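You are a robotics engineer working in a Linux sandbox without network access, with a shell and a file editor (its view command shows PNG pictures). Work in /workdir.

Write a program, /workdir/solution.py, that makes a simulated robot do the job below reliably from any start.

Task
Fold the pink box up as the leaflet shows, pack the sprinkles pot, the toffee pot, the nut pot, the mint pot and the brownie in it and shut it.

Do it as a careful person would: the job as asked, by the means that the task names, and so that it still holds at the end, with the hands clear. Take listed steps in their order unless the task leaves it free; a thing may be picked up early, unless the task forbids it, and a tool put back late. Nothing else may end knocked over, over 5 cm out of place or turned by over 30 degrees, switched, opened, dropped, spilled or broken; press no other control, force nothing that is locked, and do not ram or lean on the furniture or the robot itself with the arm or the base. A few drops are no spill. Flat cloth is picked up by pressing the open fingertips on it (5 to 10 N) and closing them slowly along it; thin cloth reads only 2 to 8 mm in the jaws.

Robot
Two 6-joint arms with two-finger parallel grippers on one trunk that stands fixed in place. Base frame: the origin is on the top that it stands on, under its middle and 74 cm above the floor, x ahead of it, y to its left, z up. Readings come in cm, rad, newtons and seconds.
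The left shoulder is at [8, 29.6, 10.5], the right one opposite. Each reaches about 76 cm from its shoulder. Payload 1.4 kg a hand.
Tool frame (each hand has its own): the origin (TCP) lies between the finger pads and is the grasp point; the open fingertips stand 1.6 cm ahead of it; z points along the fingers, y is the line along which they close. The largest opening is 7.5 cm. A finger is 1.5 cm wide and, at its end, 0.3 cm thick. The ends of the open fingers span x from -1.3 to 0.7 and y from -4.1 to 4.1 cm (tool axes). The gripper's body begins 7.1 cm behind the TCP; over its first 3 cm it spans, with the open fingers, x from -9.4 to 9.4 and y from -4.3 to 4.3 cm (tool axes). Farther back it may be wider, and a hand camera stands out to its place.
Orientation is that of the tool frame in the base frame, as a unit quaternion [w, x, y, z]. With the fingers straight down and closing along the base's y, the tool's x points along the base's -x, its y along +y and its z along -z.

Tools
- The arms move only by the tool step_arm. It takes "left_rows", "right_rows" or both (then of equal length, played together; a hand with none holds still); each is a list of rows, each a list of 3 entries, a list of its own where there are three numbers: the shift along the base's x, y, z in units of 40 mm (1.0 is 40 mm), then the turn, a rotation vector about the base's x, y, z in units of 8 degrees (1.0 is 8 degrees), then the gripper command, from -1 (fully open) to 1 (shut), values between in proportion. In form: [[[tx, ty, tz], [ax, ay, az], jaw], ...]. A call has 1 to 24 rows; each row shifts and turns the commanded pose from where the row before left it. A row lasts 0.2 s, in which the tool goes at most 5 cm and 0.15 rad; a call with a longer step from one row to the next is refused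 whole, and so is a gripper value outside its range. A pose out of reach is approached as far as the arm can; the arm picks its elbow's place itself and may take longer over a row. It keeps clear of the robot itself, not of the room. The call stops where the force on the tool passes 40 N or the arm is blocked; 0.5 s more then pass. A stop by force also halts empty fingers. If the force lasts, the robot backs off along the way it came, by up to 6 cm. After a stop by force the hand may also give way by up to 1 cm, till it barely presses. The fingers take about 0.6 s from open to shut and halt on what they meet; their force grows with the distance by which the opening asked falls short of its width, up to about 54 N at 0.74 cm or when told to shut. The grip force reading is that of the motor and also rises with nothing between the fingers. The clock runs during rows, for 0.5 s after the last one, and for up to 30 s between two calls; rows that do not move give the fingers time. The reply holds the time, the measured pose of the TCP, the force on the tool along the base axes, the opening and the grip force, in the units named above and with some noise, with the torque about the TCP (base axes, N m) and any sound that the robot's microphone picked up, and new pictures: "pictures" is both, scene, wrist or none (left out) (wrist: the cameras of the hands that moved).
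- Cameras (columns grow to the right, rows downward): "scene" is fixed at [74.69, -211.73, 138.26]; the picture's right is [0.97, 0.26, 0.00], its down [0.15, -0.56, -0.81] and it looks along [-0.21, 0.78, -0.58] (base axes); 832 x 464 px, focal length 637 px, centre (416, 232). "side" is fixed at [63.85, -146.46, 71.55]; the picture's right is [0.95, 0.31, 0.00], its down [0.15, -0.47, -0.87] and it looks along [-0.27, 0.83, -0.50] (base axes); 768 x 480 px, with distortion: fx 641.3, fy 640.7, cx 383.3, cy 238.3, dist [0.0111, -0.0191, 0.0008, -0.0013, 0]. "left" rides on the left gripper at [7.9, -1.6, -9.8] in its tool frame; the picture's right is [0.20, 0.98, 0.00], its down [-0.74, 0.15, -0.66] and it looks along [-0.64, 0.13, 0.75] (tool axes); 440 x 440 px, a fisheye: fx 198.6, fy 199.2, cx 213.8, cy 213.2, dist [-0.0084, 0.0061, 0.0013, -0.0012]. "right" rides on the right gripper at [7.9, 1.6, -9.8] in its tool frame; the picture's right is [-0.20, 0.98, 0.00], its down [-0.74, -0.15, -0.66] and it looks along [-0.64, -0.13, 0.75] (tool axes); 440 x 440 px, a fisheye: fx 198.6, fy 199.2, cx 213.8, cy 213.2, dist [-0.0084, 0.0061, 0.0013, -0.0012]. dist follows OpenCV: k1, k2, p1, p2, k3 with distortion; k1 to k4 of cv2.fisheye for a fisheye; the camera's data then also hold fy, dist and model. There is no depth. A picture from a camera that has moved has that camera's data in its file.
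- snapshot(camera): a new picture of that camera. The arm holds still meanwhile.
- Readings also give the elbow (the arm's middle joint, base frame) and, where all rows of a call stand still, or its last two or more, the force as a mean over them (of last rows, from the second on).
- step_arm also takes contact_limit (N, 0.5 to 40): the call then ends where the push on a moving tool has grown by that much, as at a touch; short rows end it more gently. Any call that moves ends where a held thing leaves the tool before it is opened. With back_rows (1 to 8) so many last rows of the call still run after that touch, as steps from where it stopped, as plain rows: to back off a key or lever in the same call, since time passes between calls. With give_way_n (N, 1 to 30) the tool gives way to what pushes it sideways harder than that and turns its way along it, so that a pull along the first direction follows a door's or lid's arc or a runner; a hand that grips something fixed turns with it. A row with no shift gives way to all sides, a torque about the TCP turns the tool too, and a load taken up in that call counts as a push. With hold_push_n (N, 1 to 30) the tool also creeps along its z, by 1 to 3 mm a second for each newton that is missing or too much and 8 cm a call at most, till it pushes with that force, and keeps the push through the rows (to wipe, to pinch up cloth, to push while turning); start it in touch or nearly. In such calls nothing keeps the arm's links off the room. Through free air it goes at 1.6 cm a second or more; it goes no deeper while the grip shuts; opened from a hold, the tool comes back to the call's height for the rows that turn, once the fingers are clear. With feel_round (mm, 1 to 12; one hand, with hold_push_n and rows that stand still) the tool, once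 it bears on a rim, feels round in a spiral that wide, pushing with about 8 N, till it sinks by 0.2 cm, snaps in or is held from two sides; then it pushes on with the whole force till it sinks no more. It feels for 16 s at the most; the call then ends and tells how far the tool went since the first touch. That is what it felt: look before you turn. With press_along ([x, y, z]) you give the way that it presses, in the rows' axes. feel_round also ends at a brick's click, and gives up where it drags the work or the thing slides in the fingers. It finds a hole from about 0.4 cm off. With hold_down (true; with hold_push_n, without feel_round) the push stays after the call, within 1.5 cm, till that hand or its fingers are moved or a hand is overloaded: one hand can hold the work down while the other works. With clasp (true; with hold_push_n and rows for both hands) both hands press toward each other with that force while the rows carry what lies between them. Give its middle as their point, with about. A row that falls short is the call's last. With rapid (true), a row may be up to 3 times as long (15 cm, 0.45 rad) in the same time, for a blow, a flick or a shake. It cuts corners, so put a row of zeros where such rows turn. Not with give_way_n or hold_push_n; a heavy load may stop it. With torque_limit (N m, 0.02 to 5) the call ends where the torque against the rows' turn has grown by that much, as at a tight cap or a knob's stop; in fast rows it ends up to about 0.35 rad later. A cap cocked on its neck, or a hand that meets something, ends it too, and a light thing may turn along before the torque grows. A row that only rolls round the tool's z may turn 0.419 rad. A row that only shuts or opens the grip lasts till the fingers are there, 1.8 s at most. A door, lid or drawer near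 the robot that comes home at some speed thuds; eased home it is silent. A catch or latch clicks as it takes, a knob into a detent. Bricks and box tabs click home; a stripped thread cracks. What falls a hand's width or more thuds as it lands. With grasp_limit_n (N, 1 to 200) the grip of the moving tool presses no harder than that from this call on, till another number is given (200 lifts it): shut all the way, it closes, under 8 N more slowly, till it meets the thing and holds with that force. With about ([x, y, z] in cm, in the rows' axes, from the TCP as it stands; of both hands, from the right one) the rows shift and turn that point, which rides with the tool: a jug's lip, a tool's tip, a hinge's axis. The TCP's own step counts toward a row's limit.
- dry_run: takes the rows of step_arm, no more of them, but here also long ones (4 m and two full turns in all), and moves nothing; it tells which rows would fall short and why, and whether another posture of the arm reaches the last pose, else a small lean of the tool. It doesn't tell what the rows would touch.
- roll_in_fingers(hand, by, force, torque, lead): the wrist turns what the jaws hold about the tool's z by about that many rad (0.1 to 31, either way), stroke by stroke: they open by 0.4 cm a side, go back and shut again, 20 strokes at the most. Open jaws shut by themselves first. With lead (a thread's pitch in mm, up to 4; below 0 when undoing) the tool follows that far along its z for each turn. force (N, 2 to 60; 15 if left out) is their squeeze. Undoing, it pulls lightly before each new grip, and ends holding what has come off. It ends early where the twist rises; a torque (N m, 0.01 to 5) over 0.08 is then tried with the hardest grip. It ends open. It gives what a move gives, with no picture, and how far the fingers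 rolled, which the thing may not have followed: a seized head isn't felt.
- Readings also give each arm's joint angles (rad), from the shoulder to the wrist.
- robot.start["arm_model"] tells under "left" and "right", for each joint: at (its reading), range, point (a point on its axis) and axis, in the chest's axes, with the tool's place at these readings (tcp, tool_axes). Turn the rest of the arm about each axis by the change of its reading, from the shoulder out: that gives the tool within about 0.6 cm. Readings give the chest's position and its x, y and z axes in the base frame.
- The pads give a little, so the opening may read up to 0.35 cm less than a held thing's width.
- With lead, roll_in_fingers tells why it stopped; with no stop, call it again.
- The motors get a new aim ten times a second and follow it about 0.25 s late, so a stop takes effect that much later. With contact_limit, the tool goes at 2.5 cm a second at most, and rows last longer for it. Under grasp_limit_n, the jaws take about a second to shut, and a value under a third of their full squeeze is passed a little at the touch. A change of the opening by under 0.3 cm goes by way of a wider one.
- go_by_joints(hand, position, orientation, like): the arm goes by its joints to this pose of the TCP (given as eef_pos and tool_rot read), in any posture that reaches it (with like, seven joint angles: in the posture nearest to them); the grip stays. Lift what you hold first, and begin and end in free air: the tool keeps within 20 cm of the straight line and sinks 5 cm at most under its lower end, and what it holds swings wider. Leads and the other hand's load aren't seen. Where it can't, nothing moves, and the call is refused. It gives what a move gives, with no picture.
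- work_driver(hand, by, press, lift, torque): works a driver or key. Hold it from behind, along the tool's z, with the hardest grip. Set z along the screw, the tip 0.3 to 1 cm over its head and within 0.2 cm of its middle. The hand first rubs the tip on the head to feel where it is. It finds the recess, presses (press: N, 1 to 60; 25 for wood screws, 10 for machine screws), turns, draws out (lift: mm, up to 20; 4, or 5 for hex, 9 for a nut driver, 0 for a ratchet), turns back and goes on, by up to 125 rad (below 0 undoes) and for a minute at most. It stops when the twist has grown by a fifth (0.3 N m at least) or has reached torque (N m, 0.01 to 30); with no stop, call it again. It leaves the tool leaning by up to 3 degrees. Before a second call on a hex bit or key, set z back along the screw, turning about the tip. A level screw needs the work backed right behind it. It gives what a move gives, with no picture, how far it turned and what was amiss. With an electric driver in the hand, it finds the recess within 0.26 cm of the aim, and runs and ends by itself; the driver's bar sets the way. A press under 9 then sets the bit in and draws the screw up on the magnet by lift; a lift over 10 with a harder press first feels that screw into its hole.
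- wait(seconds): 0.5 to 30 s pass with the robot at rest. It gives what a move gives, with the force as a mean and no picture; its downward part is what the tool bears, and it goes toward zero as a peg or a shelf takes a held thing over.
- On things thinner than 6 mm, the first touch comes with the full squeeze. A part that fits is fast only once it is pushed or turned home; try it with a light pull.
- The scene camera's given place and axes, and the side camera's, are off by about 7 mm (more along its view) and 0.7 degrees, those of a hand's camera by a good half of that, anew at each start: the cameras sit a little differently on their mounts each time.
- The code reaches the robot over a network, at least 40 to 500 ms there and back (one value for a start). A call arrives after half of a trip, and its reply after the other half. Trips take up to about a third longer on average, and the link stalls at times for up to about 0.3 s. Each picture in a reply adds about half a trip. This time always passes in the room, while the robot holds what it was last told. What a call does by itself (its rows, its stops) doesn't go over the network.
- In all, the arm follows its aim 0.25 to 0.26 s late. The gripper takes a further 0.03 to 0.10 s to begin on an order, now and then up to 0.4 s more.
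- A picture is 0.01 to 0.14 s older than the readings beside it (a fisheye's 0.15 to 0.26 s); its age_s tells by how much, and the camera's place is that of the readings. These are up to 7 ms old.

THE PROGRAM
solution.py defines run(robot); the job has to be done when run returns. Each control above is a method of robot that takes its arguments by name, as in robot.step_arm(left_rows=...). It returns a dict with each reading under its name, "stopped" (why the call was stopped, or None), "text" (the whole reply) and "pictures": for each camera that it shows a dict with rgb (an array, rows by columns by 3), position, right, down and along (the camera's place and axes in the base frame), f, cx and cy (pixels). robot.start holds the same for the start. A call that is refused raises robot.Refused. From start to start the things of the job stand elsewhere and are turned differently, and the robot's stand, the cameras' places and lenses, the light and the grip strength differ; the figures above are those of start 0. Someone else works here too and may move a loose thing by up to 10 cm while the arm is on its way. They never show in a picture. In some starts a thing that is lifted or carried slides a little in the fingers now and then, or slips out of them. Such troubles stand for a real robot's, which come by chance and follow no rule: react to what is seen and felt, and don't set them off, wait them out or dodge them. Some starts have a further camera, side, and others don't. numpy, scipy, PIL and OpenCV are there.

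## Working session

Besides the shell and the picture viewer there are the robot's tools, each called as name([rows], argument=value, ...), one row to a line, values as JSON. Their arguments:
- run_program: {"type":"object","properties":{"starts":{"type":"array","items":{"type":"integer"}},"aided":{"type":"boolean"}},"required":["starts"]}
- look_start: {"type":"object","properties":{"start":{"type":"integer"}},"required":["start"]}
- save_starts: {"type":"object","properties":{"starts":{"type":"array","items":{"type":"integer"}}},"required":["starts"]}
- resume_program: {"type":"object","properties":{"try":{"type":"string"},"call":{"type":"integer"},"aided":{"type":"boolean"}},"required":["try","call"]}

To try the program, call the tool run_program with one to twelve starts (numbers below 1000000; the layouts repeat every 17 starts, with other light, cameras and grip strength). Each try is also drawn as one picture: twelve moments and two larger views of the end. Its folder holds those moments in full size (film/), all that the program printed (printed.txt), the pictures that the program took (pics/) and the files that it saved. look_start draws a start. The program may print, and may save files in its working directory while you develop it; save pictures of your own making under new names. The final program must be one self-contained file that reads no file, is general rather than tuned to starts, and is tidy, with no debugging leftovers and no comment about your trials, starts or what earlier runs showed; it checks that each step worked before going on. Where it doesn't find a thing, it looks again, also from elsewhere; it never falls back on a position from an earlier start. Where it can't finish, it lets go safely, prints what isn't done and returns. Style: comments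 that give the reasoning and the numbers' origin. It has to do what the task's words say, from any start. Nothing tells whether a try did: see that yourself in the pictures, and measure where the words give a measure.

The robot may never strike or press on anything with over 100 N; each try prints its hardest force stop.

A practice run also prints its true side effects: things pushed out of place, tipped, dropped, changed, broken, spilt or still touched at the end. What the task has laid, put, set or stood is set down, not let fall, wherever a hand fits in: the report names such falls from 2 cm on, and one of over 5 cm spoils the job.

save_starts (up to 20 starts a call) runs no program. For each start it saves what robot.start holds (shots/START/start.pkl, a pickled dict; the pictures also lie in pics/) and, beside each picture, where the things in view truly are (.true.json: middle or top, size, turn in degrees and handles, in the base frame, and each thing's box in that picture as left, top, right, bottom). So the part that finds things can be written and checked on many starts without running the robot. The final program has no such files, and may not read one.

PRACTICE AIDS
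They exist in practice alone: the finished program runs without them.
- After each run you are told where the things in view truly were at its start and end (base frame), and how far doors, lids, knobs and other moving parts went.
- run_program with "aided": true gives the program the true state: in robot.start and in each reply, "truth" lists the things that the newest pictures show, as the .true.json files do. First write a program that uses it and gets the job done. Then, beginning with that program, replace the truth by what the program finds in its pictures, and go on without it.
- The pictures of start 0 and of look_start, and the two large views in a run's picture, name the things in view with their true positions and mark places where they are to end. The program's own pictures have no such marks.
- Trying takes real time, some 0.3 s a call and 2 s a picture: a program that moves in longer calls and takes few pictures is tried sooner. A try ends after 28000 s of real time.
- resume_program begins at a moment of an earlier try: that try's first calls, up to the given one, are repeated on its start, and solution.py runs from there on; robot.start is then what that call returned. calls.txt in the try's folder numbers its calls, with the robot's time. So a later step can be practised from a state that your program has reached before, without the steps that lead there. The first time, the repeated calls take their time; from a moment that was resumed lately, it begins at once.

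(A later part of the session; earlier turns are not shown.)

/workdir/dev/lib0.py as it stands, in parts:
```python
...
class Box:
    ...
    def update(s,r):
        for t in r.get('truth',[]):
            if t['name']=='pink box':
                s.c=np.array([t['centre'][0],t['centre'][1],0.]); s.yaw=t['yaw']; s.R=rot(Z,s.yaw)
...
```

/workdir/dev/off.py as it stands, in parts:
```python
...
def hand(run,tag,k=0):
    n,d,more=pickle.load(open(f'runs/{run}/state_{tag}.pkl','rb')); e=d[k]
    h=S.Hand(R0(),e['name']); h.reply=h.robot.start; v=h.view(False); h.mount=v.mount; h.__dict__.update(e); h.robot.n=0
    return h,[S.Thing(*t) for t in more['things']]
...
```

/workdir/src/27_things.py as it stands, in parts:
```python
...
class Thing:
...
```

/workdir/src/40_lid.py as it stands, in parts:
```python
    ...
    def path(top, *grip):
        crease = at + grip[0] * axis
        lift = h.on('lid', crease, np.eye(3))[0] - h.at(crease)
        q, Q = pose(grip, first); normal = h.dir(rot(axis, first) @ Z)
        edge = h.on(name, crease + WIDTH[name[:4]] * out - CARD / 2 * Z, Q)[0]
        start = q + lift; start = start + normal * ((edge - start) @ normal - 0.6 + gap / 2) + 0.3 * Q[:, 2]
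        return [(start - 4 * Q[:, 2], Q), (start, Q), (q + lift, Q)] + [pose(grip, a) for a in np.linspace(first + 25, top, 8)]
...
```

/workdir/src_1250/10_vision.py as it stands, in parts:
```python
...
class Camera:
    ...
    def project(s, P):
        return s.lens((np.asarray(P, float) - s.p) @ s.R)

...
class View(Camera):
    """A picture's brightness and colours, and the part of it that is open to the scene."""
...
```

```bash
cd /workdir && cat src/25_find.py src/26_start.py src/30_fold.py
```

```text
# ---------------------------------------------------------------- finding the blank
def pink_mask(view):
    """+1 on the card, -1 elsewhere, 0 where the hand hides the view. log(R B / G^2) is 0.35 on the card and -0.1 on wood, whatever the light."""
    return (np.where(view.rose > 0.12, 1, -1) * view.open).astype(np.float32)


def ground(centre, half, step, z=0.0):
    """A square grid of points at this height."""
    a = np.arange(-half, half + 1e-6, step)
    return np.stack(np.broadcast_arrays(centre[0] + a[:, None], centre[1] + a[None], z), -1)


def pink_middle(view):
    """The middle of the largest pink patch round the robot; the leaflet's drawings are far smaller than the blank."""
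    P = ground((10, 0), 70, 1.0)
    n, _, stats, middles = cv2.connectedComponentsWithStats((sample(pink_mask(view), view.project(P)) > 0).astype(np.uint8))
    if n < 2 or stats[1:, 4].max() < 200: return None
    col, row = middles[1 + np.argmax(stats[1:, 4])]
    return P[round(row), round(col)]


def pink_places(views, angles, box, cm, degrees):
    """The places round this one where the card's faces cover the most pink, the best first."""
    xy = ground((0, 8), 28, 2.0)[..., :2].reshape(-1, 2); k = panel_at(xy); xy, k = xy[k >= 0], k[k >= 0]
    Rs, ts = placements(angles); faces = np.einsum('nij,nj->ni', Rs[k][:, :, :2], xy) + ts[k]
    middle = faces.mean(0) * [1, 1, 0]; shifts = ground(box[0] + box[1] @ middle, cm, 1.5).reshape(-1, 3)
    masks, found = [pink_mask(v) for v in views], []
    for turn in np.arange(-degrees, degrees, 5.0):
        B = rot(Z, turn) @ box[1]; P = shifts[:, None] + (faces - middle) @ B.T
        score = sum((sample(m, v.project(P)) * ((P - v.p) @ v.R[:, 2] > 0)).sum(1) for v, m in zip(views, masks))
        found.append((score.max(), turn, (shifts[score.argmax()] - B @ middle, B)))
    found.sort(key=lambda f: -f[0]); kept = []
    for f in found:
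        if all(abs(wrap(f[1] - other[1])) > 12 for other in kept): kept.append(f)
    return [f[2] for f in kept[:3]]


def overhead(h, far, toward, z, tilt=0.0, lean=0.0, roll=0.0):
    """A picture with the TCP so far from the shoulder at this bearing."""
    out = heading(toward); p = SHOULDER * [1, 1, 0] + far * out + z * Z
    h.travel(*hover(p, rot(out, lean) @ upright(p, tilt, roll), 4.5), 7.5, over=4.5, grasp_limit_n=200)
    return h.view()


# Radius, bearing from the blank's front, height, tilt, lean and roll: each joint stands differently in some of them.
ROUND = ((26, 0, 14, 8, 0, 0), (29, 0, 18, 25, 0, 0), (34, 0, 8, 20, 0, 0), (27, 15, 7, 10, -25, 0), (29, 0, 8, 5, 0, 70),
         (28, -20, 7, 25, 25, 0), (29, 0, 7, 10, 0, -60), (21, 0, 6, -10, 0, 0))

def find_blank(robot):
    """Find the blank in the scene camera's picture, then in the hand's; it is also the pattern that the arm is calibrated on."""
    scene = robot.start['pictures']['scene']; middle = pink_middle(View(scene))
    h = Hand(robot, 'right' if middle[1] < 0 else 'left'); far = View(h.picture(scene))
    h.other = Hand(robot, 'left' if h.name == 'right' else 'right'); h.other.other = h
    h.put(pink_places([far], {}, (h.M @ middle - 8 * Y, np.eye(3)), 12, 180)[0])
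    toward = float(np.clip(bearing(h.at(0, -6, 0) - SHOULDER), -45, 15))
    views = [overhead(h, r, toward + b, *rest) for r, b, *rest in ROUND[:2]]
    h.learn_mount(views)
    for v in views: h.place(v)
    h.put(pink_places(views + [far], {}, h.box(), 9, 180)[0]); h.study(views, (1, 0))
    for r, b, *rest in ROUND[2:]:
        views.append(overhead(h, r, toward + b, *rest)); locate(h, views[-1:], (0, 0))
    h.learn_mount(views)
    # On the scale from blue to yellow the card is as grey as paper, so it tells the picture's colour cast.
    h.grey = np.median(np.concatenate([v.yellow[pink_mask(v) > 0] for v in views]))
    return h

# ---------------------------------------------------------------- looking at the box
def place(s, n, yaw):
    return table(s, n), rot(Z, yaw)


def between(a, b, n=6):
    turn = wrap(bearing(b[1][:, 0]) - bearing(a[1][:, 0]))
    return [(a[0] + (b[0] - a[0]) * t, rot(Z, turn * t) @ a[1]) for t in np.arange(1, n + 1) / n]


def stands(h, box, cm=2.5):
    """Whether the box is at this place, give or take so much at its middle and at the lid's end."""
    return all(np.linalg.norm(h.at(0, y, 0) - box[0] - y * box[1][:, 1]) < cm for y in (0, 22))


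def upright(p, tilt=0.0, roll=0.0):
    """Fingers down and tilted outward, camera toward the shoulder."""
    return rot(np.cross(outward(p), Z), tilt) @ frame(-Z, -outward(p)) @ rot(Z, roll)


def glance(h, x, y, z, roll=0.0, over=8.0):
    """A picture with the fingers over this point of the box."""
    p = h.at(x, y, z); h.travel(*hover(p, upright(p, 0 if roll else 12, roll), 0), 7.5, over=over, grasp_limit_n=200)
    return h.view()


def agreement(fits):
    """How much of the model's edges does show, over the least that a true fit gives (so 1 and more is good)."""
    fits = [f for f in fits if f]
    if not fits: return 0
    hit, plain = (np.concatenate([f[key] for f in fits]) for key in ('hit', 'plain'))
    # A true fit finds 70 % of the outline against the table and 45 % of the rest, a false one 15 %.
    each = [f['hit'].mean() / 0.22 for f in fits if len(f['hit']) > 80]
    return min(each + [(hit * (1 + plain)).sum() / max(40, np.where(plain, 1.2, 0.28).sum())])


def locate(h, views, moved, least=1.0, **unsure):
    """Fit the box to these views. If it is not where it was left, search the pink in them and in the scene camera's. Returns whether it was there."""
    h.expect(**{name: guesses[0] for name, guesses in unsure.items()}); x, P = h.x.copy(), h.P.copy()
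    if agreement(h.study(views, moved, **unsure)) > least: return True
    h.x, h.P = x.copy(), P.copy(); tried = []
    scene = View(h.picture(h.robot.snapshot(camera='scene')['pictures']['scene']))
    for box in pink_places(views[-1:] + [scene], h.angles, h.box(), 21, 100):
        h.x, h.P = x.copy(), P.copy(); h.put(box); good = agreement(h.study(views[-1:], (1.5, 4), **unsure))
        tried.append((good, h.box()) if good > 0.9 else (0, box))
    h.x, h.P = x, P; h.put(max(tried, key=lambda t: t[0])[1]); h.loosen(1.0, 3); print('   SEARCHED', [t[0] for t in tried])
    return False


def look(h, y, z=11.0, moved=(1.0, 2.0), **unsure):
    """Look at the box from its left and from its right: one view alone leaves a wall's angle open."""
    h.expect(**{name: guesses[0] for name, guesses in unsure.items()})
    # A box that does not stand quite level never fits well, so the later looks ask less.
    for again, least in enumerate((1, 0.85, 0.65)):
        first = math.copysign(70, joints(*h.pose())[0][5])
        views = [glance(h, 0, y, z + 2 * again, roll) for roll in (first, -first)]
        if locate(h, views, moved, least, **unsure): return views
    raise GiveUp('the box is not to be seen')


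def room(h, poses, enough=0.3):
    """How far these poses keep the joints from their stops (rad), and the hand from the table, the leaflet and the other arm (10 cm count as 1)."""
    least = min(enough, *[min(margin(p, R), (p[2] + (BODY @ R[2]).min() - 0.7) / 5, (h.off_leaflet(p + HULL @ R.T).min() - 1) / 10) for p, R, *_ in poses])
    return least if least < 0 else min(least, *[(h.off_other(p, R) - 1.5) / 10 for p, R, *_ in poses[::max(1, len(poses) // 5)]])


def best(h, plans, avoid=None):
    """Of several lists of poses, the index of the one that leaves the most room, also to these points; of equal ones, the first."""
    def spared(plan): return 1 if avoid is None else min(off_hand(avoid, p, R).min() for p, R, *_ in plan) / 8
    rooms = [min(room(h, plan), spared(plan)) - 0.05 * i / len(plans) for i, plan in enumerate(plans)]; print('plan', where(), int(np.argmax(rooms)), round(max(rooms), 2))
    return int(np.argmax(rooms))


# ---------------------------------------------------------------- side walls
REACH = 1.7


def crowding(h):
    """By how many cm the leaflet stands too near for the forearm to reach over the box at its usual places."""
    return float(np.clip(25.3 - h.off_leaflet(table(48, -8)), 0, 5))


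def walls_place(h):
    """Where the side walls are folded. Turned about the shoulder, it is reached as easily."""
    (c, B), foot, H = place(48, -8, 66), SHOULDER * [1, 1, 0], rot(Z, -2.6 * crowding(h))
    return foot + H @ (c - foot), H @ B


def pinch_ear(h, side, press, lean):
    """One finger holds the side wall down with this force, the other takes the ear's end and tilts it up. At a lean of -2.3 degrees both bear alike."""
    name = 'earF' + 'LR'[side > 0]; angle = h.angles[name]; top = 44 - angle
    o, u = h.at(side * 10.8, -8.8, 0), h.dir(-Y); axis = np.cross(u, Z)
    def pose(cam, pitch, at, z, lean, gap, press=0.0):
        R = rot(axis, lean) @ rot(-u * np.sign(cam @ axis), pitch) @ frame(-Z, cam)
        tip = o + at * u + Z * (z + 0.45 * abs(R[2, 0]) + max(0, 0.3 * math.sin(math.radians(lean))))
        return loaded(tip + gap / 2 * rot(axis, lean) @ u - REACH * R[:, 2], R, -press * Z, tip)
    ways = [(h.dir(c * X), pitch) for pitch in (0, 8, -8, 16, -16) for c in (-side, side)]
    way = ways[best(h, [[pose(*w, -1, 4, -3, 7.4), pose(*w, -1, 0, top, 6)] for w in ways])]
    p, R = pose(*way, -1, 1.3 + 5 * math.sin(math.radians(angle)), -3, 7.45)
    h.travel(p + 1.5 * Z, R, 7.45, over=7); h.settle(p, R)
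    h.go(*pose(*way, -1, 0, lean, 7.45, press), speed=0.5, trimmed=True)
    h.go(*pose(*way, -1.2, 0, lean, 1 + 5.92 * math.cos(math.radians(angle)), press), 0, rest=3, grasp_limit_n=11 + press / 3, trimmed=True)
    gap = min(h.opening, 7)
    h.move([(*pose(*way, -1 + 0.6 * t, 0.35, top * t, gap - 0.8 * t, 12), 0) for t in (0.2, 0.4, 0.6, 0.8, 1)], turn=8, trimmed=True)
    p, R = h.pose(); h.go(p - 0.5 * R[:, 2] + 0.3 * Z, R, 7.5, grasp_limit_n=200)
    h.go(p - 3 * R[:, 2] + 3 * Z)


def lift_side(h, side, to):
    """Clamp the raised ear across its two edges: it is a lever for the side wall, and a handle for the blank."""
    wall, ear = 'side' + 'LR'[side > 0], 'earF' + 'LR'[side > 0]
    p = (side * 11.33, -8.8 - 3.5 * math.cos(math.radians(h.angles[ear])), 2.2)
    grips = [rot(-X, pitch) @ frame(-Z, Y) for pitch in (8, 14, 2, 20)]
    R = grips[best(h, [[h.on(wall, p, R), h.on(wall, p, R, to, **{wall: 62})] for R in grips])]
    q, Q = h.on(wall, p, R)
    h.travel(q + 3 * Z, Q, 6.5, over=7); h.settle(q + 0.4 * Z, Q, within=0.2)
    h.go(q, Q, trimmed=True); h.go(None, None, 0, rest=2, grasp_limit_n=40, trimmed=True)
    if not stands(h, to, 0.1):
        h.move([(*h.on(wall, p, R, b), 0) for b in between(h.box(), to)], speed=1.5, turn=4, trimmed=True); h.put(to)
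    h.move([(*h.on(wall, p, R, **{wall: a}), 0) for a in (10, 20, 30, 40, 50, 62, 50, 40, 30)], turn=6, trimmed=True)
    h.go(None, None, 6.5, grasp_limit_n=200, trimmed=True)
    q, Q = h.pose(); h.go(q - 5 * Q[:, 2])


WIDTH = {'side': 5.15, 'wing': 4.35, 'flap': 4.2}


def astride(name, along, pitch, cam, wall, hand, gap, depth=2.1):
    """A pose on the flat parent panel: the jaws lie astride this panel's free edge, turned about its crease by `hand`,
    and the outer pad's tip touches the panel, which is turned by `wall`, so deep below that edge."""
    at, axis = axis_of(name); out = np.cross(Z, axis)
    R = rot(axis, hand) @ frame(rot(Z, pitch) @ -out, cam * axis)
    tip = at + along * axis + rot(axis, wall) @ ((WIDTH[name[:4]] - depth) * out - CARD / 2 * Z)
    return tip + rot(axis, hand) @ Z * gap / 2 - REACH * R[:, 2], R


# The hand's lean and gap while the outer finger goes over the crease to the one that presses on the card; by the angle that the panel then has.
FLATTEN = {65: (10, 6.8), 70: (20, 6.1), 95: (30, 5.4), 115: (32, 4.7), 130: (32, 4.0), 143: (32, 3.2),
           157: (29, 2.4), 161: (25, 2.15), 165: (21, 1.9), 171: (12, 1.9)}


def flatten(h, name, spots, peak):
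    """Fold an upright panel to this angle, nearly flat on its parent: one finger holds that down, just beyond the panel's sweep."""
    at, axis = axis_of(name); out = np.cross(Z, axis); width = WIDTH[name[:4]]; c, B = h.box()
    anchor = min(width + 0.8, 7.0 - width * math.cos(math.radians(h.angles[name])))
    def pose(along, pitch, cam, lean, gap, z=0.0, press=0.0):
        R = rot(axis, lean) @ rot(out, pitch) @ frame(-Z, cam * axis)
        tip = at + along * axis - anchor * out + Z * (CARD / 2 + z + 0.45 * abs(R[2, 0]) + 0.3 * math.sin(math.radians(lean)))
        p = tip + gap / 2 * rot(axis, lean) @ out - REACH * R[:, 2]
        return (*loaded(c + B @ p, B @ R, -press * B @ (Z + 0.1 * out), c + B @ tip), gap)
    way = [w for angle, w in FLATTEN.items() if angle <= peak and not 0 < w[1] - FLATTEN[peak][1] < 0.4]
    grips = [(np.array([*spot, 0]) @ axis, pitch, cam) for spot in spots for pitch in (0, 10, -10, 20, -20) for cam in (1, -1)]
    grip = grips[best(h, [[pose(*g, 0, 7.5, 6)] + [pose(*g, *w) for w in way] for g in grips])]
    h.travel(*pose(*grip, 0, 7.5, 9), grasp_limit_n=25); h.settle(*pose(*grip, 0, 7.5, 0.8), within=0.2, speed=2)
    h.go(*pose(*grip, 0, 7.5, 0, 16), rest=1, trimmed=True)
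    for w in way:
        h.go(*pose(*grip, *w, 0, 20), turn=8, trimmed=True)
    PEEK(h)
    h.move([], rest=3)
    h.move([pose(*grip, *w, 0, 16) for w in way[-2::-1]] + [pose(*grip, 0, 7.5, 0, 8), pose(*grip, 0, 7.5, 9)], turn=8, trimmed=True)


def fold_side(h, side):
    """Clamp the half-raised side wall and fold it flat on the base, since it springs back by about 75 degrees."""
    wall = 'side' + 'LR'[side > 0]
    up = [(a, a, CARD) for a in np.linspace(45, 153, 11)]
    def pose(grip, *where, **more): return h.on('base', *astride(wall, *grip, *where, **more))
    grips = [(side * 3.2, side * pitch, -side) for pitch in (15, 22, 30, 38)]
    grip = grips[best(h, [[pose(g, *w) for w in up] for g in grips])]
    # The lower finger goes in just under the wall's edge.
    q, Q = pose(grip, 45, 45, CARD); normal = h.dir(-side, 0, 1) / math.sqrt(2); gap = 4.0
    edge = h.on(wall, (side * 13.8, 0, 0), Q)[0]
    start = q + normal * ((edge - q) @ normal - 0.5 + gap / 2) + 0.4 * Q[:, 2]
    h.travel(start - 4 * Q[:, 2], Q, gap, over=7); h.settle(start - 3 * Q[:, 2], Q, within=0.2)
    h.go(start, Q, speed=1.5, trimmed=True)
    h.move([(start + (q - start) / 2, Q, 2.0), (q, Q, 0)], speed=0.5, rest=2, grasp_limit_n=40, trimmed=True)
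    h.move([(*pose(grip, *w), 0) for w in up + up[-2:3:-1]], turn=6, trimmed=True)
    h.go(None, None, 3, grasp_limit_n=200, trimmed=True)
    q, Q = h.pose(); h.go(q - 5 * Q[:, 2])


def tipped(box, hinge, degrees):
    """The box's pose when it is turned about the crease at this y, which stays on the table."""
    c, B = box; at = c + B @ [0, hinge, 0]; H = rot(B[:, 0], degrees)
    return at + H @ (c - at), H @ B


def carry(h, *stations, spots=(0, -5, 5), depth=2.6):
    """Hold the box by a side wall and take it through these poses, each a list of small steps."""
    plans = []
    for side in (-1, 1):
        wall = 'side' + 'LR'[side > 0]
        for y in spots:
            for pitch in (10, 25, 18, -5, -20):
                for cam in (Y, -Y):
                    p, R = (side * (13.8 + REACH - depth), y, CARD / 2), frame(rot(Z, side * pitch) @ (-side * X), cam)
                    plans.append([h.on(wall, p, R, b) for b in [h.box()] + sum(stations, [])])
    (q, Q), *way = plans[best(h, plans)]
    h.travel(q - (depth + 1) * Q[:, 2], Q, 3.5, grasp_limit_n=200); h.go(q, Q, speed=1.5)
    h.go(None, None, 0, rest=2, grasp_limit_n=200)
    for steps in stations:
        h.move([(*w, 0) for w in way[:len(steps)]], speed=1.5, turn=4, rest=1); way = way[len(steps):]
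    h.put(stations[-1][-1])
    h.go(None, None, 3)
    q, Q = h.pose(); h.go(q - (depth + 2.4) * Q[:, 2])


# ---------------------------------------------------------------- the second hand
def call_helper(g, h, x, y):
    """Bring the other hand over this point of the box, and let it see the box for itself."""
    h.draw_in(-50); g.hear(h); g.draw_in(bearing(g.at(-x, y, 0) - SHOULDER))
    views = [g.view()]
    for back, z in ((8, 14), (2, 10.5)):
        p = g.at(-x, y, z); p -= back * outward(p)
        g.travel(*hover(p, upright(p, 20), 0), over=7); views.append(g.view())
    g.learn_mount(views); x, P = g.x.copy(), g.P.copy()
    if agreement(g.study(views, (0, 0))) < 0.8:
        g.x, g.P = x, P
        raise Stopped('the other hand does not find the box')


def hold_down(g, h, x, y, force=14, tilt=36, roll=0):
    """The other hand presses on this point of the card, so that the box stays where it is."""
    call_helper(g, h, x, y)
    tip = g.at(-x, y, CARD)
    R = upright(tip, tilt, roll); p = tip - min(FINGERS[:4] @ R.T, key=lambda q: q[2])
    g.move([(p + 6.5 * Z, R, 0), (p + 2.5 * Z, R, 0)], speed=2, grasp_limit_n=200); g.note_lag()
    g.go(p, R, speed=0.7, trimmed=True); g.go(*loaded(p, R, -force * Z, tip), speed=0.7, turn=2, rest=2, trimmed=True)


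def let_go(g):
    p, R = g.pose(); g.go(p + 0.5 * Z, R, speed=1.0, turn=3); g.go(p + 7 * Z, R); g.draw_in()


# ---------------------------------------------------------------- ears
EARS = place(54, -1, 45)
# The edges of the shut fingers in tool axes, from the tip 5 cm up, as the hand's camera shows them.
FINGERS = np.array([(x, side * (0.3 + 0.2 * d), 1.6 - d) for d in np.arange(0, 5.1, 0.25)
                    for x in (-0.7 - 0.65 * d, 0.7 + 0.08 * d) for side in (-1, 1)])


def touch(point, push, R, depth):
    """The TCP's place when the shut fingers, reaching so far below this point of an upright card's
    top edge, touch it from behind; and the slope of the side that touches."""
    rim = (FINGERS - TIP * Z) @ R.T
    near = (rim[rim[:, 2] < depth] @ push).max()
    return point - depth * Z - near * push - TIP * R[:, 2], (near - (rim[:4] @ push).max()) / depth


def fold_ear(h, side, end, peak):
    """Push the ear round with the shut fingers, far past square."""
    ear, wall = 'ear' + 'FB'[end > 0] + 'LR'[side > 0], 'side' + 'LR'[side > 0]; start = h.angles[ear]
    def path(tilt, roll, swing):
        way, slopes = [], []
        for a in (start - 16, *np.linspace(start, peak, 12)):
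            # The push ends as on a wall at 73 degrees: farther out it would bend the wall's crease open again.
            point, A = h.on(ear, (side * 13.5, end * 13.1, 0), np.eye(3), **{ear: a, wall: np.interp(a, (110, peak), (h.angles[wall], 73))})
            R = upright(point, tilt, roll + side * end * swing * (a - peak / 2))
            p, slope = touch(point, unit(A[:, 2] * [1, 1, 0]), R, 2.4)
            way.append((p, R)); slopes.append(slope)
        return room(h, [(way[0][0] + 3.5 * Z, way[0][1])] + way, 0.2) - 0.2 * np.mean(slopes[4:]) - 0.0005 * abs(tilt), way
    _, way = max((path(tilt, roll, swing) for tilt in (-10, 0, 10, 20, 30) for roll in (-80, -40, 0, 40, 80) for swing in (-0.4, 0, 0.4)), key=lambda w: w[0])
    p, R = way[0]
    h.travel(p + 3.5 * Z, R, 0, grasp_limit_n=200)
    h.move([(*q, 0) for q in way], speed=1.5, rest=1); h.trim(*way[-1], speed=1); PEEK(h)
    h.move([(*q, 0) for q in way[-2:5:-1]] + [(*hover(*way[6], 7), 0)], speed=2)


# ---------------------------------------------------------------- the front wall
FRONT = place(33, 0, 43)


def across(h, y, z, gap, lean, push=(0.0, 0.0), pitch=22):
    """Jaws along the box, with the tip of the leading pad at this place and pushing so hard (y, z)."""
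    R = h.box()[1] @ rot(X, lean) @ rot(-Y, pitch) @ frame(-Z, -X); tip = h.at(0.3, y, z + 0.17)
    ahead = h.dir(rot(X, lean) @ Y)
    return (*loaded(tip - gap / 2 * ahead - REACH * R[:, 2], R, h.dir(0, *push), tip), gap)


def on_front(panel, y, z, front, top=0.0, inner=0.0):
    """Where this point of the flat blank's middle line gets to, and the normal of the panel's outside."""
    Rs, ts = placements(dict(front=front, top=top, inner=inner)); k = NAMES.index(panel)
    return Rs[k] @ [0, y, z] + ts[k], -Rs[k][:, 2]


def square_side(h, side, y=-6.0):
    """Push a side wall upright and let it come back slowly: the crease's friction then keeps it as steep as it can rest."""
    wall = 'side' + 'LR'[side > 0]
    def path(tilt, roll):
        way, slopes = [], []
        for a in np.linspace(52, 104, 7):
            point, _ = h.on(wall, (side * 13.8, y, 0), np.eye(3), **{wall: a}); R = upright(point, tilt, roll)
            p, slope = touch(point, h.dir(-side * X), R, 1.4)
            way.append((p, R, 0)); slopes.append(slope)
        return room(h, [(way[0][0] + 3.5 * Z, way[0][1])] + way, 0.2) - 0.2 * np.mean(slopes) - 0.0005 * abs(tilt), way
    _, way = max((path(tilt, roll) for tilt in (-30, -20, -10, 0, 10, 20) for roll in range(-100, 101, 20)), key=lambda w: w[0])
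    p, R, _ = way[0]
    h.travel(p + 3.5 * Z, R, 0, grasp_limit_n=200)
    h.move(way, speed=1.5, rest=1)
    h.move(way[-2:1:-1], speed=0.2); PEEK(h)
    h.withdraw(0, 5)


class SideHold:
    """The other hand holds its near side wall and presses it on the table; its readings tell if the box slides."""
    def __init__(s, g, y=3.5):
        s.g, s.y, s.p = g, y, (-(13.8 + REACH - 2.8), y, CARD / 2)
        grips = [frame(rot(Z, -pitch) @ X, cam) for pitch in (30, 35, 25) for cam in (Y, -Y)]
        s.R = grips[best(g, [[g.on('sideL', s.p, R), g.on('sideL', s.p, R, sideL=90)] for R in grips])]
        q, Q = g.on('sideL', s.p, s.R)
        g.travel(q - 4 * Q[:, 2], Q, 4.0, grasp_limit_n=200); g.go(q, Q, speed=1.5); g.note_lag()
        g.go(q, Q, 0, rest=2, trimmed=True); s.stand(g.angles['sideL'])

    def stand(s, degrees, force=24):
        g = s.g; way = [g.on('sideL', s.p, s.R, sideL=a) for a in np.linspace(g.angles['sideL'], degrees, 4)[1:]]
        g.move([(*loaded(*w, -force * Z, g.at(-8.65, s.y, 0)), 0) for w in way], speed=1.0, turn=4, rest=1, trimmed=True)
        g.expect(2, sideL=degrees)

    def crease(s, h):
        """The point of the wall's crease under the jaws, and the crease's bearing, as the first hand sees them."""
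        s.g.read(h.reply); p, R = s.g.pose(); R = R @ s.R.T
        return MIRROR @ (p + R @ [-8.65 - s.p[0], 0, 0]), bearing(MIRROR @ R[:, 1])

    def tie(s, h): s.tied = h.box(), s.crease(h)

    def follow(s, h):
        ((c, B), (p0, a0)), (p, a) = s.tied, s.crease(h); H = rot(Z, a - a0)
        h.put((p + H @ (c - p0), H @ B)); print('      follow', B.T @ (h.box()[0] - c), round(a - a0, 1))


def roll_front(h, hold):
    """Push the front wall up against the side that the other hand holds, press the inner wall over the ears, and squeeze the two together."""
    gap = 4.1
    def under(front, lean, gap, more=0.0):
        edge, _ = on_front('inner', -19.8, 0, front); ahead, down = rot(X, lean) @ Y, rot(X, lean) @ -Z
        depth = min(1.5, (edge[2] - 0.55 - gap * ahead[2]) / -down[2])
        tip = edge + depth * down - (0.3 + 0.2 * depth) * ahead + more * Y
        return across(h, tip[1], tip[2], gap, lean)
    def on_inner(bend):
        top = min(0.85 * bend, 85)
        return on_front('inner', np.interp(bend, (40, 90, 180), (-18.3, -18.7, -18.4)), 0, 90.5, top, bend - top)[0]
    def over(ahead, down):
        lean = max(3, 18 - ahead / 5)
        return across(h, on_inner(ahead)[1] - 0.3 * np.clip((100 - ahead) / 20, 0, 1), on_inner(down)[2], gap if ahead < 60 else 5.2, lean)
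    def bent():
        p, R = h.pose(); c, B = h.box(); tip = B.T @ (p + REACH * R[:, 2] - c) + (h.opening / 2 + 0.3) * Y
        return math.degrees(math.atan2(tip[1] + 9.15, tip[2] - 5.5))
    def step(pose): h.track([pose], most=36); hold.follow(h)
    def bend_to(goal):
        for _ in range(14):
            bend = max(0, bent()); print('      bend', round(bend)); PEEK(h)
            if bend > goal: return
            step(over(bend + 18, bend + np.interp(bend, (30, 80), (4, 14))))
        raise Stopped('the inner wall does not go over')
    hold.tie(h); start = h.angles['front']; p, R, _ = under(start, 24, 0, -1.5)
    h.travel(p + 0.3 * Z, R, 0, over=9)
    for front, lean, opening in ((start, 24, 0), (start / 2 + 23, 23, 0), (46, 22, 0), (58, 20, gap), (72, 20, gap)): step(under(front, lean, opening))
    PEEK(h); hold.stand(95); h.read(hold.g.reply); hold.follow(h); PEEK(h)
    step(under(82, 20, gap)); step(over(0, 0)); bend_to(84)
    # The fold has pushed the free side's ear into the tray, where it would wedge the wall. Rocking lets it slide back.
    for stroke in range(9):
        bias = h.bias; h.press([over(72, 72)], speed=0.6); h.bias = bias; h.press([over(96, 96)], speed=0.6)
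        if stroke > 1 and h.force[2] < 10: break
    bend_to(97)
    g = hold.g; p, R = g.pose(); g.go(p, R, speed=1, turn=3); g.go(None, None, 2.5); PEEK(h)
    for bend in (112, 126, 140):
        tip = on_inner(bend); h.track([across(h, tip[1], tip[2], tip[1] + 9.45, 0)], most=38, grasp_limit_n=40); PEEK(h)
    for force in (20, 26, 30, 26, 30):
        for z in (2.0, 1.5): h.track([across(h, -6.7, z, 2.7, 0)], most=38, grasp_limit_n=200)
        # The tabs ride over the base to their slots and lift the fold as they do, so the hand must not bear down yet.
        p, R = h.pose(); h.go(p, R, rest=1); h.grip(200); PEEK(h)
        # The jaws have drawn the box to where its front, at y = -9.3, lies on the outer pad.
        p, R = h.pose(); c, B = h.box(); h.put((c + B[:, 1] * ((p - c) @ B[:, 1] + 9.3 - max(0.97, h.opening) / 2), B))
        if h.opening > 1.25: continue
        # Rocked about the fold's outer corner, the inner fingertip draws the inner wall down, and the tabs into their slots.
        h.grip(30); h.note_lag(); z = (h.pose()[0] - across(h, -8.33, 0, 0.97, 0)[0])[2]
        for lean, down in ((0, force), (7, force), (14, force), (0, 0)):
            t = math.radians(lean); p, R, _ = across(h, -8.33, z - 0.97 * math.sin(t), 0.97 * math.cos(t) + 3.9 * math.sin(t), -lean, (0, -down))
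            h.press([(p, R, 0)], speed=0.5, turn=3, rest=1); PEEK(h)
        # A wall that has not caught springs open and bears on both pads.
        h.press([(None, None, 1.7)], rest=2, grasp_limit_n=200); PEEK(h)
        if h.squeeze < 1.2: break
    else: raise Stopped('the tabs do not catch in their slots')
    h.go(None, None, 4); h.withdraw(0, 6); PEEK(h)


def seat_tabs(h):
    """Press on the fold's inner crease till both tabs are heard to click into their slots."""
    for y, force in ((-8.5, 24), (-8.3, 28), (-8.7, 28), (-8.1, 30), (-8.5, 32), (-8.9, 30)):
        if h.clicks + h.other.clicks >= 2: break
        h.settle(*across(h, y, 6.2, 0, 0), within=0.1, speed=1.5); h.go(*across(h, y, 5.3, 0, 0), speed=0.5, trimmed=True)
        h.press([across(h, y, 5.45, 0, 0, (0, -force))], speed=0.5, turn=2, rest=2); PEEK(h)
        h.go(*across(h, y, 5.6, 0, 0), speed=0.5, turn=2, trimmed=True); h.withdraw(0, 2)
    return h.clicks + h.other.clicks >= 2
```

```bash
cd /workdir && cat dev/off.py dev/mock.py dev/mont.py; grep -E "TRUE|real lay|cands|turn " runs/080_start81/log.txt runs/080_start89/log.txt | cut -c1-260
```

```text
import sys,glob,json,pickle,cv2; sys.path.insert(0,'dev'); sys.path.insert(0,'.')
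import numpy as np, cam, solution as S
S.MOCK=1
class R0:
    Refused=Exception; robot=type("Mock",(),{})()
    def __init__(s): s.start=cam.start(9)
def hand(run,tag,k=0):
    n,d,more=pickle.load(open(f'runs/{run}/state_{tag}.pkl','rb')); e=d[k]
    h=S.Hand(R0(),e['name']); h.reply=h.robot.start; v=h.view(False); h.mount=v.mount; h.__dict__.update(e); h.robot.n=0
    return h,[S.Thing(*t) for t in more['things']]
def view(h,path,opening=7.5):
    pic=json.load(open(path[:-4]+'.json')); pic['rgb']=cv2.imread(path)[...,::-1].copy()
    for k in('position','right','down','along'): pic[k]=np.array(pic[k])
    told=S.Camera(h.picture(pic)); R=told.R@h.mount[1].T; h.read_R=R; h.read_p=told.p-R@h.mount[0]; h.opening=opening
    h.reply={'pictures':{h.name:pic}}; return h.view(False)
import sys,copy; sys.path.insert(0,'dev'); sys.path.insert(0,'.')
import numpy as np, cam
from scipy.spatial.transform import Rotation as Rot
import io,contextlib,solution
class Mock:
    mock=1
    class Refused(Exception): pass
    def __init__(s,n,box=None):
        s.start=cam.start(n); s.start['truth']=list(cam.truth(n).values()); s.r=dict(s.start); s.r['text']=''; s.r['stopped']=None
        if box:
            for t in s.start['truth']:
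                if t['name']=='pink box': t['centre']=[box[0],box[1],0.2]; t['yaw']=box[2]
    def step_arm(s,**kw):
        s.r=dict(s.r); s.lim=kw.get('grasp_limit_n',getattr(s,'lim',200))
        for h in ('left','right'):
            for t,a,j in kw.get(h+'_rows') or []:
                assert np.linalg.norm(t)*4<=5 and np.linalg.norm(a)*8<=8.59,(t,a)
                s.r[h+'_eef_pos']=list(np.array(s.r[h+'_eef_pos'])+4*np.array(t))
                q=s.r[h+'_tool_rot']; q=(Rot.from_rotvec(np.radians(a)*8)*Rot.from_quat([q[1],q[2],q[3],q[0]])).as_quat()
                s.r[h+'_tool_rot']=[q[3],q[0],q[1],q[2]]; s.r[h+'_opening']=max(0.25,round((1-j)*3.75,2)); s.r[h+'_grip_force']=40*(j==1)
                if j==1 and s.lim in (8,12): s.r[h+'_opening']=4.7
        return s.r
    def snapshot(s,**kw): return s.r
    def wait(s,**kw): return s.r
    def go_by_joints(s,**kw): return s.r
def study(s,views,moved=None,**unsure):
    s.expect(**{n:g[0] for n,g in unsure.items()}); return [dict(hit=np.ones(300,bool),plain=np.ones(300,bool),score=300) for v in views]
solution.Hand.study=study; solution.Hand.learn_mount=lambda s,v:None
solution.MOCK=1
THINGS=[solution.Thing('pot' if n.endswith('pot') else n,np.array(t['centre']),t['yaw'],1) for n,t in cam.truth(int(sys.argv[1])).items() if n.endswith(' pot') or n=='brownie']
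LEAF={2:(40.6,18.6,-39),7:(38.5,22.1,-53),8:(36.4,24.2,-47),10:(40.6,15.1,-39),11:(35.7,24.2,-47),13:(37.1,22.1,-49),0:(34.5,22.8,-47),4:(26.3,21.4,-39),5:(28.2,24.9,-47),6:(40.1,24.2,-47),9:(42.2,17.2,-37),12:(38,23.5,-45),16:(33.8,21.4,-49),3:(38,23.5,-41)}
def fl(h,views):
    a,b,y=LEAF.get(int(sys.argv[1])%17,(36,22,-45)); h.leaflet=solution.table(a,b),solution.rot(solution.Z,y),21.3
solution.find_leaflet=fl; solution.bare=lambda h,v,p,t:p@solution.table(0,1)<20 or p@solution.table(1,0)<20
solution.spot=lambda h,views,c,half,most,*a,**k:[] if sys._getframe(1).f_code.co_name=='is_shut' else [t if half>20 or half==9 else copy.copy(t) for t in THINGS if np.abs(t.p[:2]-np.array(c)[:2]).max()<half+2*(half==9)]
solution.pink_places=lambda views,a,box,cm,deg:[(np.array([*T['centre'][:2],0]),solution.rot(solution.Z,T['yaw']))] if not a else [box]
T=cam.truth(int(sys.argv[1]))['pink box']
L0=solution.LOAD
def LOAD(robot,path):
    hands=L0(robot,path); r=robot.r
    for h in hands:
        r[h.name+'_eef_pos']=list(h.M@h.cmd[0]); q=Rot.from_matrix(h.M@h.cmd[1]@h.M).as_quat(); r[h.name+'_tool_rot']=[q[3],*q[:3]]
    for h in hands: h.read(r)
    THINGS[:]=solution.THINGS
    return hands
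solution.LOAD=LOAD
C0=solution.carry
def carry(h,*a,**k):
    c,B=h.box(); C0(h,*a,**k); d,D=h.box()
    for t in THINGS:
        if np.abs(B.T@(t.p-c)).max()<9: t.p=d+D@B.T@(t.p-c)
solution.carry=carry; solution.seat_tabs0=solution.seat_tabs
solution.seat_tabs=lambda h:solution.seat_tabs0(h) or True
f=io.StringIO()
try:
    with contextlib.redirect_stdout(f): solution.run(Mock(int(sys.argv[1]),list(map(float,sys.argv[2:])) or None))
finally:
    for l in f.getvalue().split('\n'):
        if '!!' in l or 'ABORT' in l or l.startswith(('plan','   room','   turn','FAILED','DONE','===')): print(l)
print('mock done')

import pickle; pickle.dump(solution.SWEEP,open(f'/tmp/sweep{sys.argv[1]}.pkl','wb'))
import sys,cv2,numpy as np,glob
# usage: mont.py out cols scale files...
out,cols,k=sys.argv[1],int(sys.argv[2]),float(sys.argv[3]); fs=sys.argv[4:]
ims=[]
for f in fs:
    crop=None
    if '@' in f: f,c=f.split('@'); crop=list(map(int,c.split(',')))
    for g in sorted(glob.glob(f)):
        i=cv2.imread(g)
        if crop: i=i[crop[1]:crop[3],crop[0]:crop[2]]
        i=cv2.resize(i,None,fx=k,fy=k,interpolation=cv2.INTER_CUBIC if k>1 else cv2.INTER_AREA)
        cv2.putText(i,g.split('/')[-1][:-4],(3,14),0,0.5,(0,255,255),1); ims.append(i)
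h=max(i.shape[0] for i in ims); w=max(i.shape[1] for i in ims)
ims=[cv2.copyMakeBorder(i,0,h-i.shape[0],0,w-i.shape[1],0) for i in ims]
while len(ims)%cols: ims.append(np.zeros_like(ims[0]))
cv2.imwrite(out,np.vstack([np.hstack(ims[r:r+cols]) for r in range(0,len(ims),cols)]))
runs/080_start81/log.txt:   real lay pot(81.3,-10.8,0|0.57)
runs/080_start81/log.txt:   real lay pot(81.1,-10.8,0|0.56)
runs/080_start81/log.txt:   real lay pot(81.1,-10.8,0|0.58)
runs/080_start81/log.txt:   turn 137.0 44 0.75 0.75 [ 0.71  0.71 -0.05]
runs/080_start81/log.txt:   TRUE [('spri', 40.7, 14.4, 1.4, 65.0, 0), ('toff', 11.0, 6.2, 1.4, -96.0, 0), ('nut ', 69.6, -10.1, 2.1, 145.0, 77), ('mint', 78.9, 14.1, 1.4, 54.0, 0)]
runs/080_start81/log.txt:   cands [pot(68.9,-10.3,0|0.51)[-0.59 -0.79  0.18], pot(43.0,15.8,0|0.00), pot(64.7,23.5,0|0.11)[ 0.  0. -1.], pot(52.6,15.2,0|0.00), pot(47.2,15.5,0|0.00), pot(60.9,40.2,0|0.50)[-0.75  0.63  0.18]]
runs/080_start81/log.txt:   real lay pot(69.0,-10.2,0|0.49)[-0.59 -0.79  0.18]
runs/080_start81/log.txt:   real lay pot(69.1,-10.3,0|0.51)[-0.59 -0.79  0.18]
runs/080_start81/log.txt:   real lay pot(68.9,-10.3,0|0.46)[-0.59 -0.79  0.18]
runs/080_start81/log.txt:   turn 49.84659975546163 44 0.75 0.75 [0.07 0.07 0.99]
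runs/080_start81/log.txt:   TRUE [('spri', 40.7, 14.4, 1.4, 65.0, 0), ('toff', 11.0, 6.2, 1.4, -96.0, 0), ('nut ', 69.8, -10.3, 1.4, 105.0, 180), ('mint', 78.9, 14.1, 1.4, 54.0, 0)]
runs/080_start81/log.txt:   cands [pot(69.9,-10.7,0|0.60), pot(43.0,15.8,0|0.00), pot(64.7,23.5,0|0.11)[ 0.  0. -1.], pot(52.6,15.2,0|0.00), pot(47.2,15.5,0|0.00), pot(39.3,13.8,0|0.00)]
runs/080_start81/log.txt:   real lay pot(69.7,-10.6,0|0.60)
runs/080_start81/log.txt:   real lay pot(69.7,-10.0,0|0.59)[-0.98 -0.12  0.18]
runs/080_start81/log.txt:   real lay pot(69.7,-10.3,0|0.57)
runs/080_start81/log.txt:   TRUE [('spri', 40.7, 14.4, 1.4, 65.0, 0), ('toff', 11.0, 6.2, 1.4, -96.0, 0), ('nut ', 69.8, -10.3, 1.4, 105.0, 180), ('mint', 78.9, 14.1, 1.4, 54.0, 0)]
runs/080_start81/log.txt:   cands [pot(69.9,-10.7,0|0.60), pot(43.0,15.8,0|0.00), pot(61.1,27.6,0|0.11)[-0.59  0.79  0.18], pot(53.2,15.2,0|0.00), pot(47.2,15.5,0|0.00), pot(60.9,41.7,0|0.48)[-0.83  0.54  0.18]]
runs/080_start81/log.txt:   real lay pot(69.7,-10.6,0|0.60)
runs/080_start81/log.txt:   real lay pot(69.7,-10.0,0|0.60)[-0.98  0.    0.18]
runs/080_start81/log.txt:   real lay pot(69.7,-10.4,0|0.58)
runs/080_start81/log.txt:   TRUE [('spri', 40.7, 14.4, 1.4, 65.0, 0), ('toff', 11.0, 6.2, 1.4, -96.0, 0), ('nut ', 69.8, -10.3, 1.4, 105.0, 180), ('mint', 78.9, 14.1, 1.4, 54.0, 0)]
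runs/080_start81/log.txt:   cands [pot(69.9,-10.7,0|0.60), pot(43.0,15.8,0|0.00), pot(64.7,23.5,0|0.10)[ 0.  0. -1.], pot(47.8,15.5,0|0.00), pot(52.6,15.2,0|0.00), pot(61.2,41.8,0|0.49)[-0.75  0.63  0.18]]
runs/080_start89/log.txt:   real lay pot(64.9,-5.6,0|0.84)
runs/080_start89/log.txt:   real lay pot(64.9,-5.6,0|0.74)
runs/080_start89/log.txt:   real lay pot(64.7,-5.7,0|0.67)
runs/080_start89/log.txt:   turn 137.0 44 0.75 0.6242115791311726 [-0.   -1.   -0.05]
runs/080_start89/log.txt:   TRUE [('spri', 67.6, 3.7, 1.4, 98.0, 0), ('toff', 11.7, 14.0, 1.4, 178.0, 0), ('nut ', 66.6, -13.0, 1.4, -170.0, 0), ('mint', 65.8, -5.1, 2.1, 27.0, 77)]
runs/080_start89/log.txt:   cands [pot(65.5,-6.3,0|0.49)[-0.05  0.98  0.18], pot(40.7,-26.0,0|0.47)[0.75 0.63 0.18], pot(40.8,-11.5,0|0.00)[ 0.  0. -1.], pot(41.0,16.6,0|0.00), pot(55.1,-54.0,0|0.03)[-0.75 -0.63  0.18], pot(41.8,-26.0,0|0.44)[0.67 0.72 0.18]]
runs/080_start89/log.txt:   real lay pot(65.4,-6.2,0|0.49)[-0.05  0.98  0.18]
runs/080_start89/log.txt:   real lay pot(65.4,-6.2,0|0.50)[-0.05  0.98  0.18]
runs/080_start89/log.txt:   real lay pot(65.3,-6.1,0|0.56)[-0.05  0.98  0.18]
runs/080_start89/log.txt:   turn 78.20116099616041 44 0.75 0.75 [-0.28 -0.49  0.83]
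runs/080_start89/log.txt:   TRUE [('spri', 67.6, 3.7, 1.4, 98.0, 0), ('toff', 11.7, 14.0, 1.4, 178.0, 0), ('nut ', 66.6, -13.0, 1.4, -170.0, 0), ('mint', 66.5, -7.5, 2.1, 0.0, 77)]
runs/080_start89/log.txt:   cands [pot(65.7,-8.6,0|0.53)[0.59 0.79 0.18], pot(40.7,-26.0,0|0.46)[0.75 0.63 0.18], pot(39.5,-12.4,0|0.00)[ 0.  0. -1.], pot(41.0,16.6,0|0.00), pot(55.2,-54.1,0|0.03)[-0.88 -0.45  0.18], pot(41.2,-26.0,0|0.43)[0.67 0.72 0.18]]
runs/080_start89/log.txt:   real lay pot(65.8,-8.5,0|0.54)[0.59 0.79 0.18]
runs/080_start89/log.txt:   real lay pot(65.7,-8.6,0|0.49)[0.59 0.79 0.18]
runs/080_start89/log.txt:   real lay pot(65.5,-8.2,0|0.42)
runs/080_start89/log.txt:   TRUE [('spri', 67.6, 3.7, 1.4, 98.0, 0), ('toff', 11.7, 14.0, 1.4, 178.0, 0), ('nut ', 66.6, -13.0, 1.4, -170.0, 0), ('mint', 66.5, -7.5, 2.1, 0.0, 77)]
runs/080_start89/log.txt:   cands [pot(65.8,-8.5,0|0.54)[0.59 0.79 0.18], pot(40.7,-26.0,0|0.46)[0.75 0.63 0.18], pot(41.0,16.6,0|0.00), pot(39.6,-12.3,0|0.02)[ 0.  0. -1.], pot(55.1,-54.0,0|0.03)[-0.92 -0.34  0.18], pot(41.2,-26.0,0|0.43)[0.67 0.72 0.18]]
runs/080_start89/log.txt:   real lay pot(65.8,-8.5,0|0.54)[0.59 0.79 0.18]
runs/080_start89/log.txt:   real lay pot(65.7,-8.6,0|0.50)[0.59 0.79 0.18]
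runs/080_start89/log.txt:   real lay pot(65.5,-8.2,0|0.42)
runs/080_start89/log.txt:   TRUE [('spri', 67.6, 3.7, 1.4, 98.0, 0), ('toff', 11.7, 14.0, 1.4, 178.0, 0), ('nut ', 66.6, -13.0, 1.4, -170.0, 0), ('mint', 66.5, -7.5, 2.1, 0.0, 77)]
runs/080_start89/log.txt:   cands [pot(65.8,-8.5,0|0.53)[0.59 0.79 0.18], pot(40.2,-26.1,0|0.45)[0.75 0.63 0.18], pot(41.0,16.6,0|0.00), pot(55.7,-54.8,0|0.02)[-0.96 -0.22  0.18], pot(41.3,-26.1,0|0.44)[0.75 0.63 0.18], pot(57.0,-59.4,0|0.02)[-0.92  0.34  0.18
```

```bash
cd /workdir && cat > dev/fal.py <<'E'
import sys,pickle,cv2,numpy as np; sys.path.insert(0,'dev'); import off; S=off.S
def load(st,k):
    run=f'080_start{st}'; h,_=off.hand(run,'parked'); vs,things,truth=pickle.load(open(f'runs/{run}/views_0{k}.pkl','rb')); views=[]
    for d in vs:
        v=S.View.__new__(S.View); v.__dict__.update(d); views.append(v)
    return h,views,[S.Thing(*t) for t in things],truth
if __name__=='__main__':
    rows=[]
    for st in (81,83,85,87,89):
        row=[]
        for k in (0,1):
            h,views,things,truth=load(st,k)
            for n,t in truth.items():
                if t['tilt']>20:
                    c=np.array(t['centre'])
                    for v in sorted(views,key=lambda v:np.linalg.norm(v.p-c))[:3]:
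                        u,w=v.project(c); im=cv2.getRectSubPix(v.rgb,(70,70),(float(u),float(w))); im=cv2.resize(im[...,::-1],None,fx=3,fy=3,interpolation=cv2.INTER_CUBIC).copy()
                        cv2.putText(im,f"{st} {n[:5]} {t['tilt']}",(3,14),0,.5,(0,255,255)); row.append(im)
        while len(row)<6: row.append(np.zeros((210,210,3),np.uint8))
        rows.append(np.hstack(row[:6]))
    cv2.imwrite('m.png',np.vstack(rows))
E
python3 dev/fal.py
```

```text
(no output)
```

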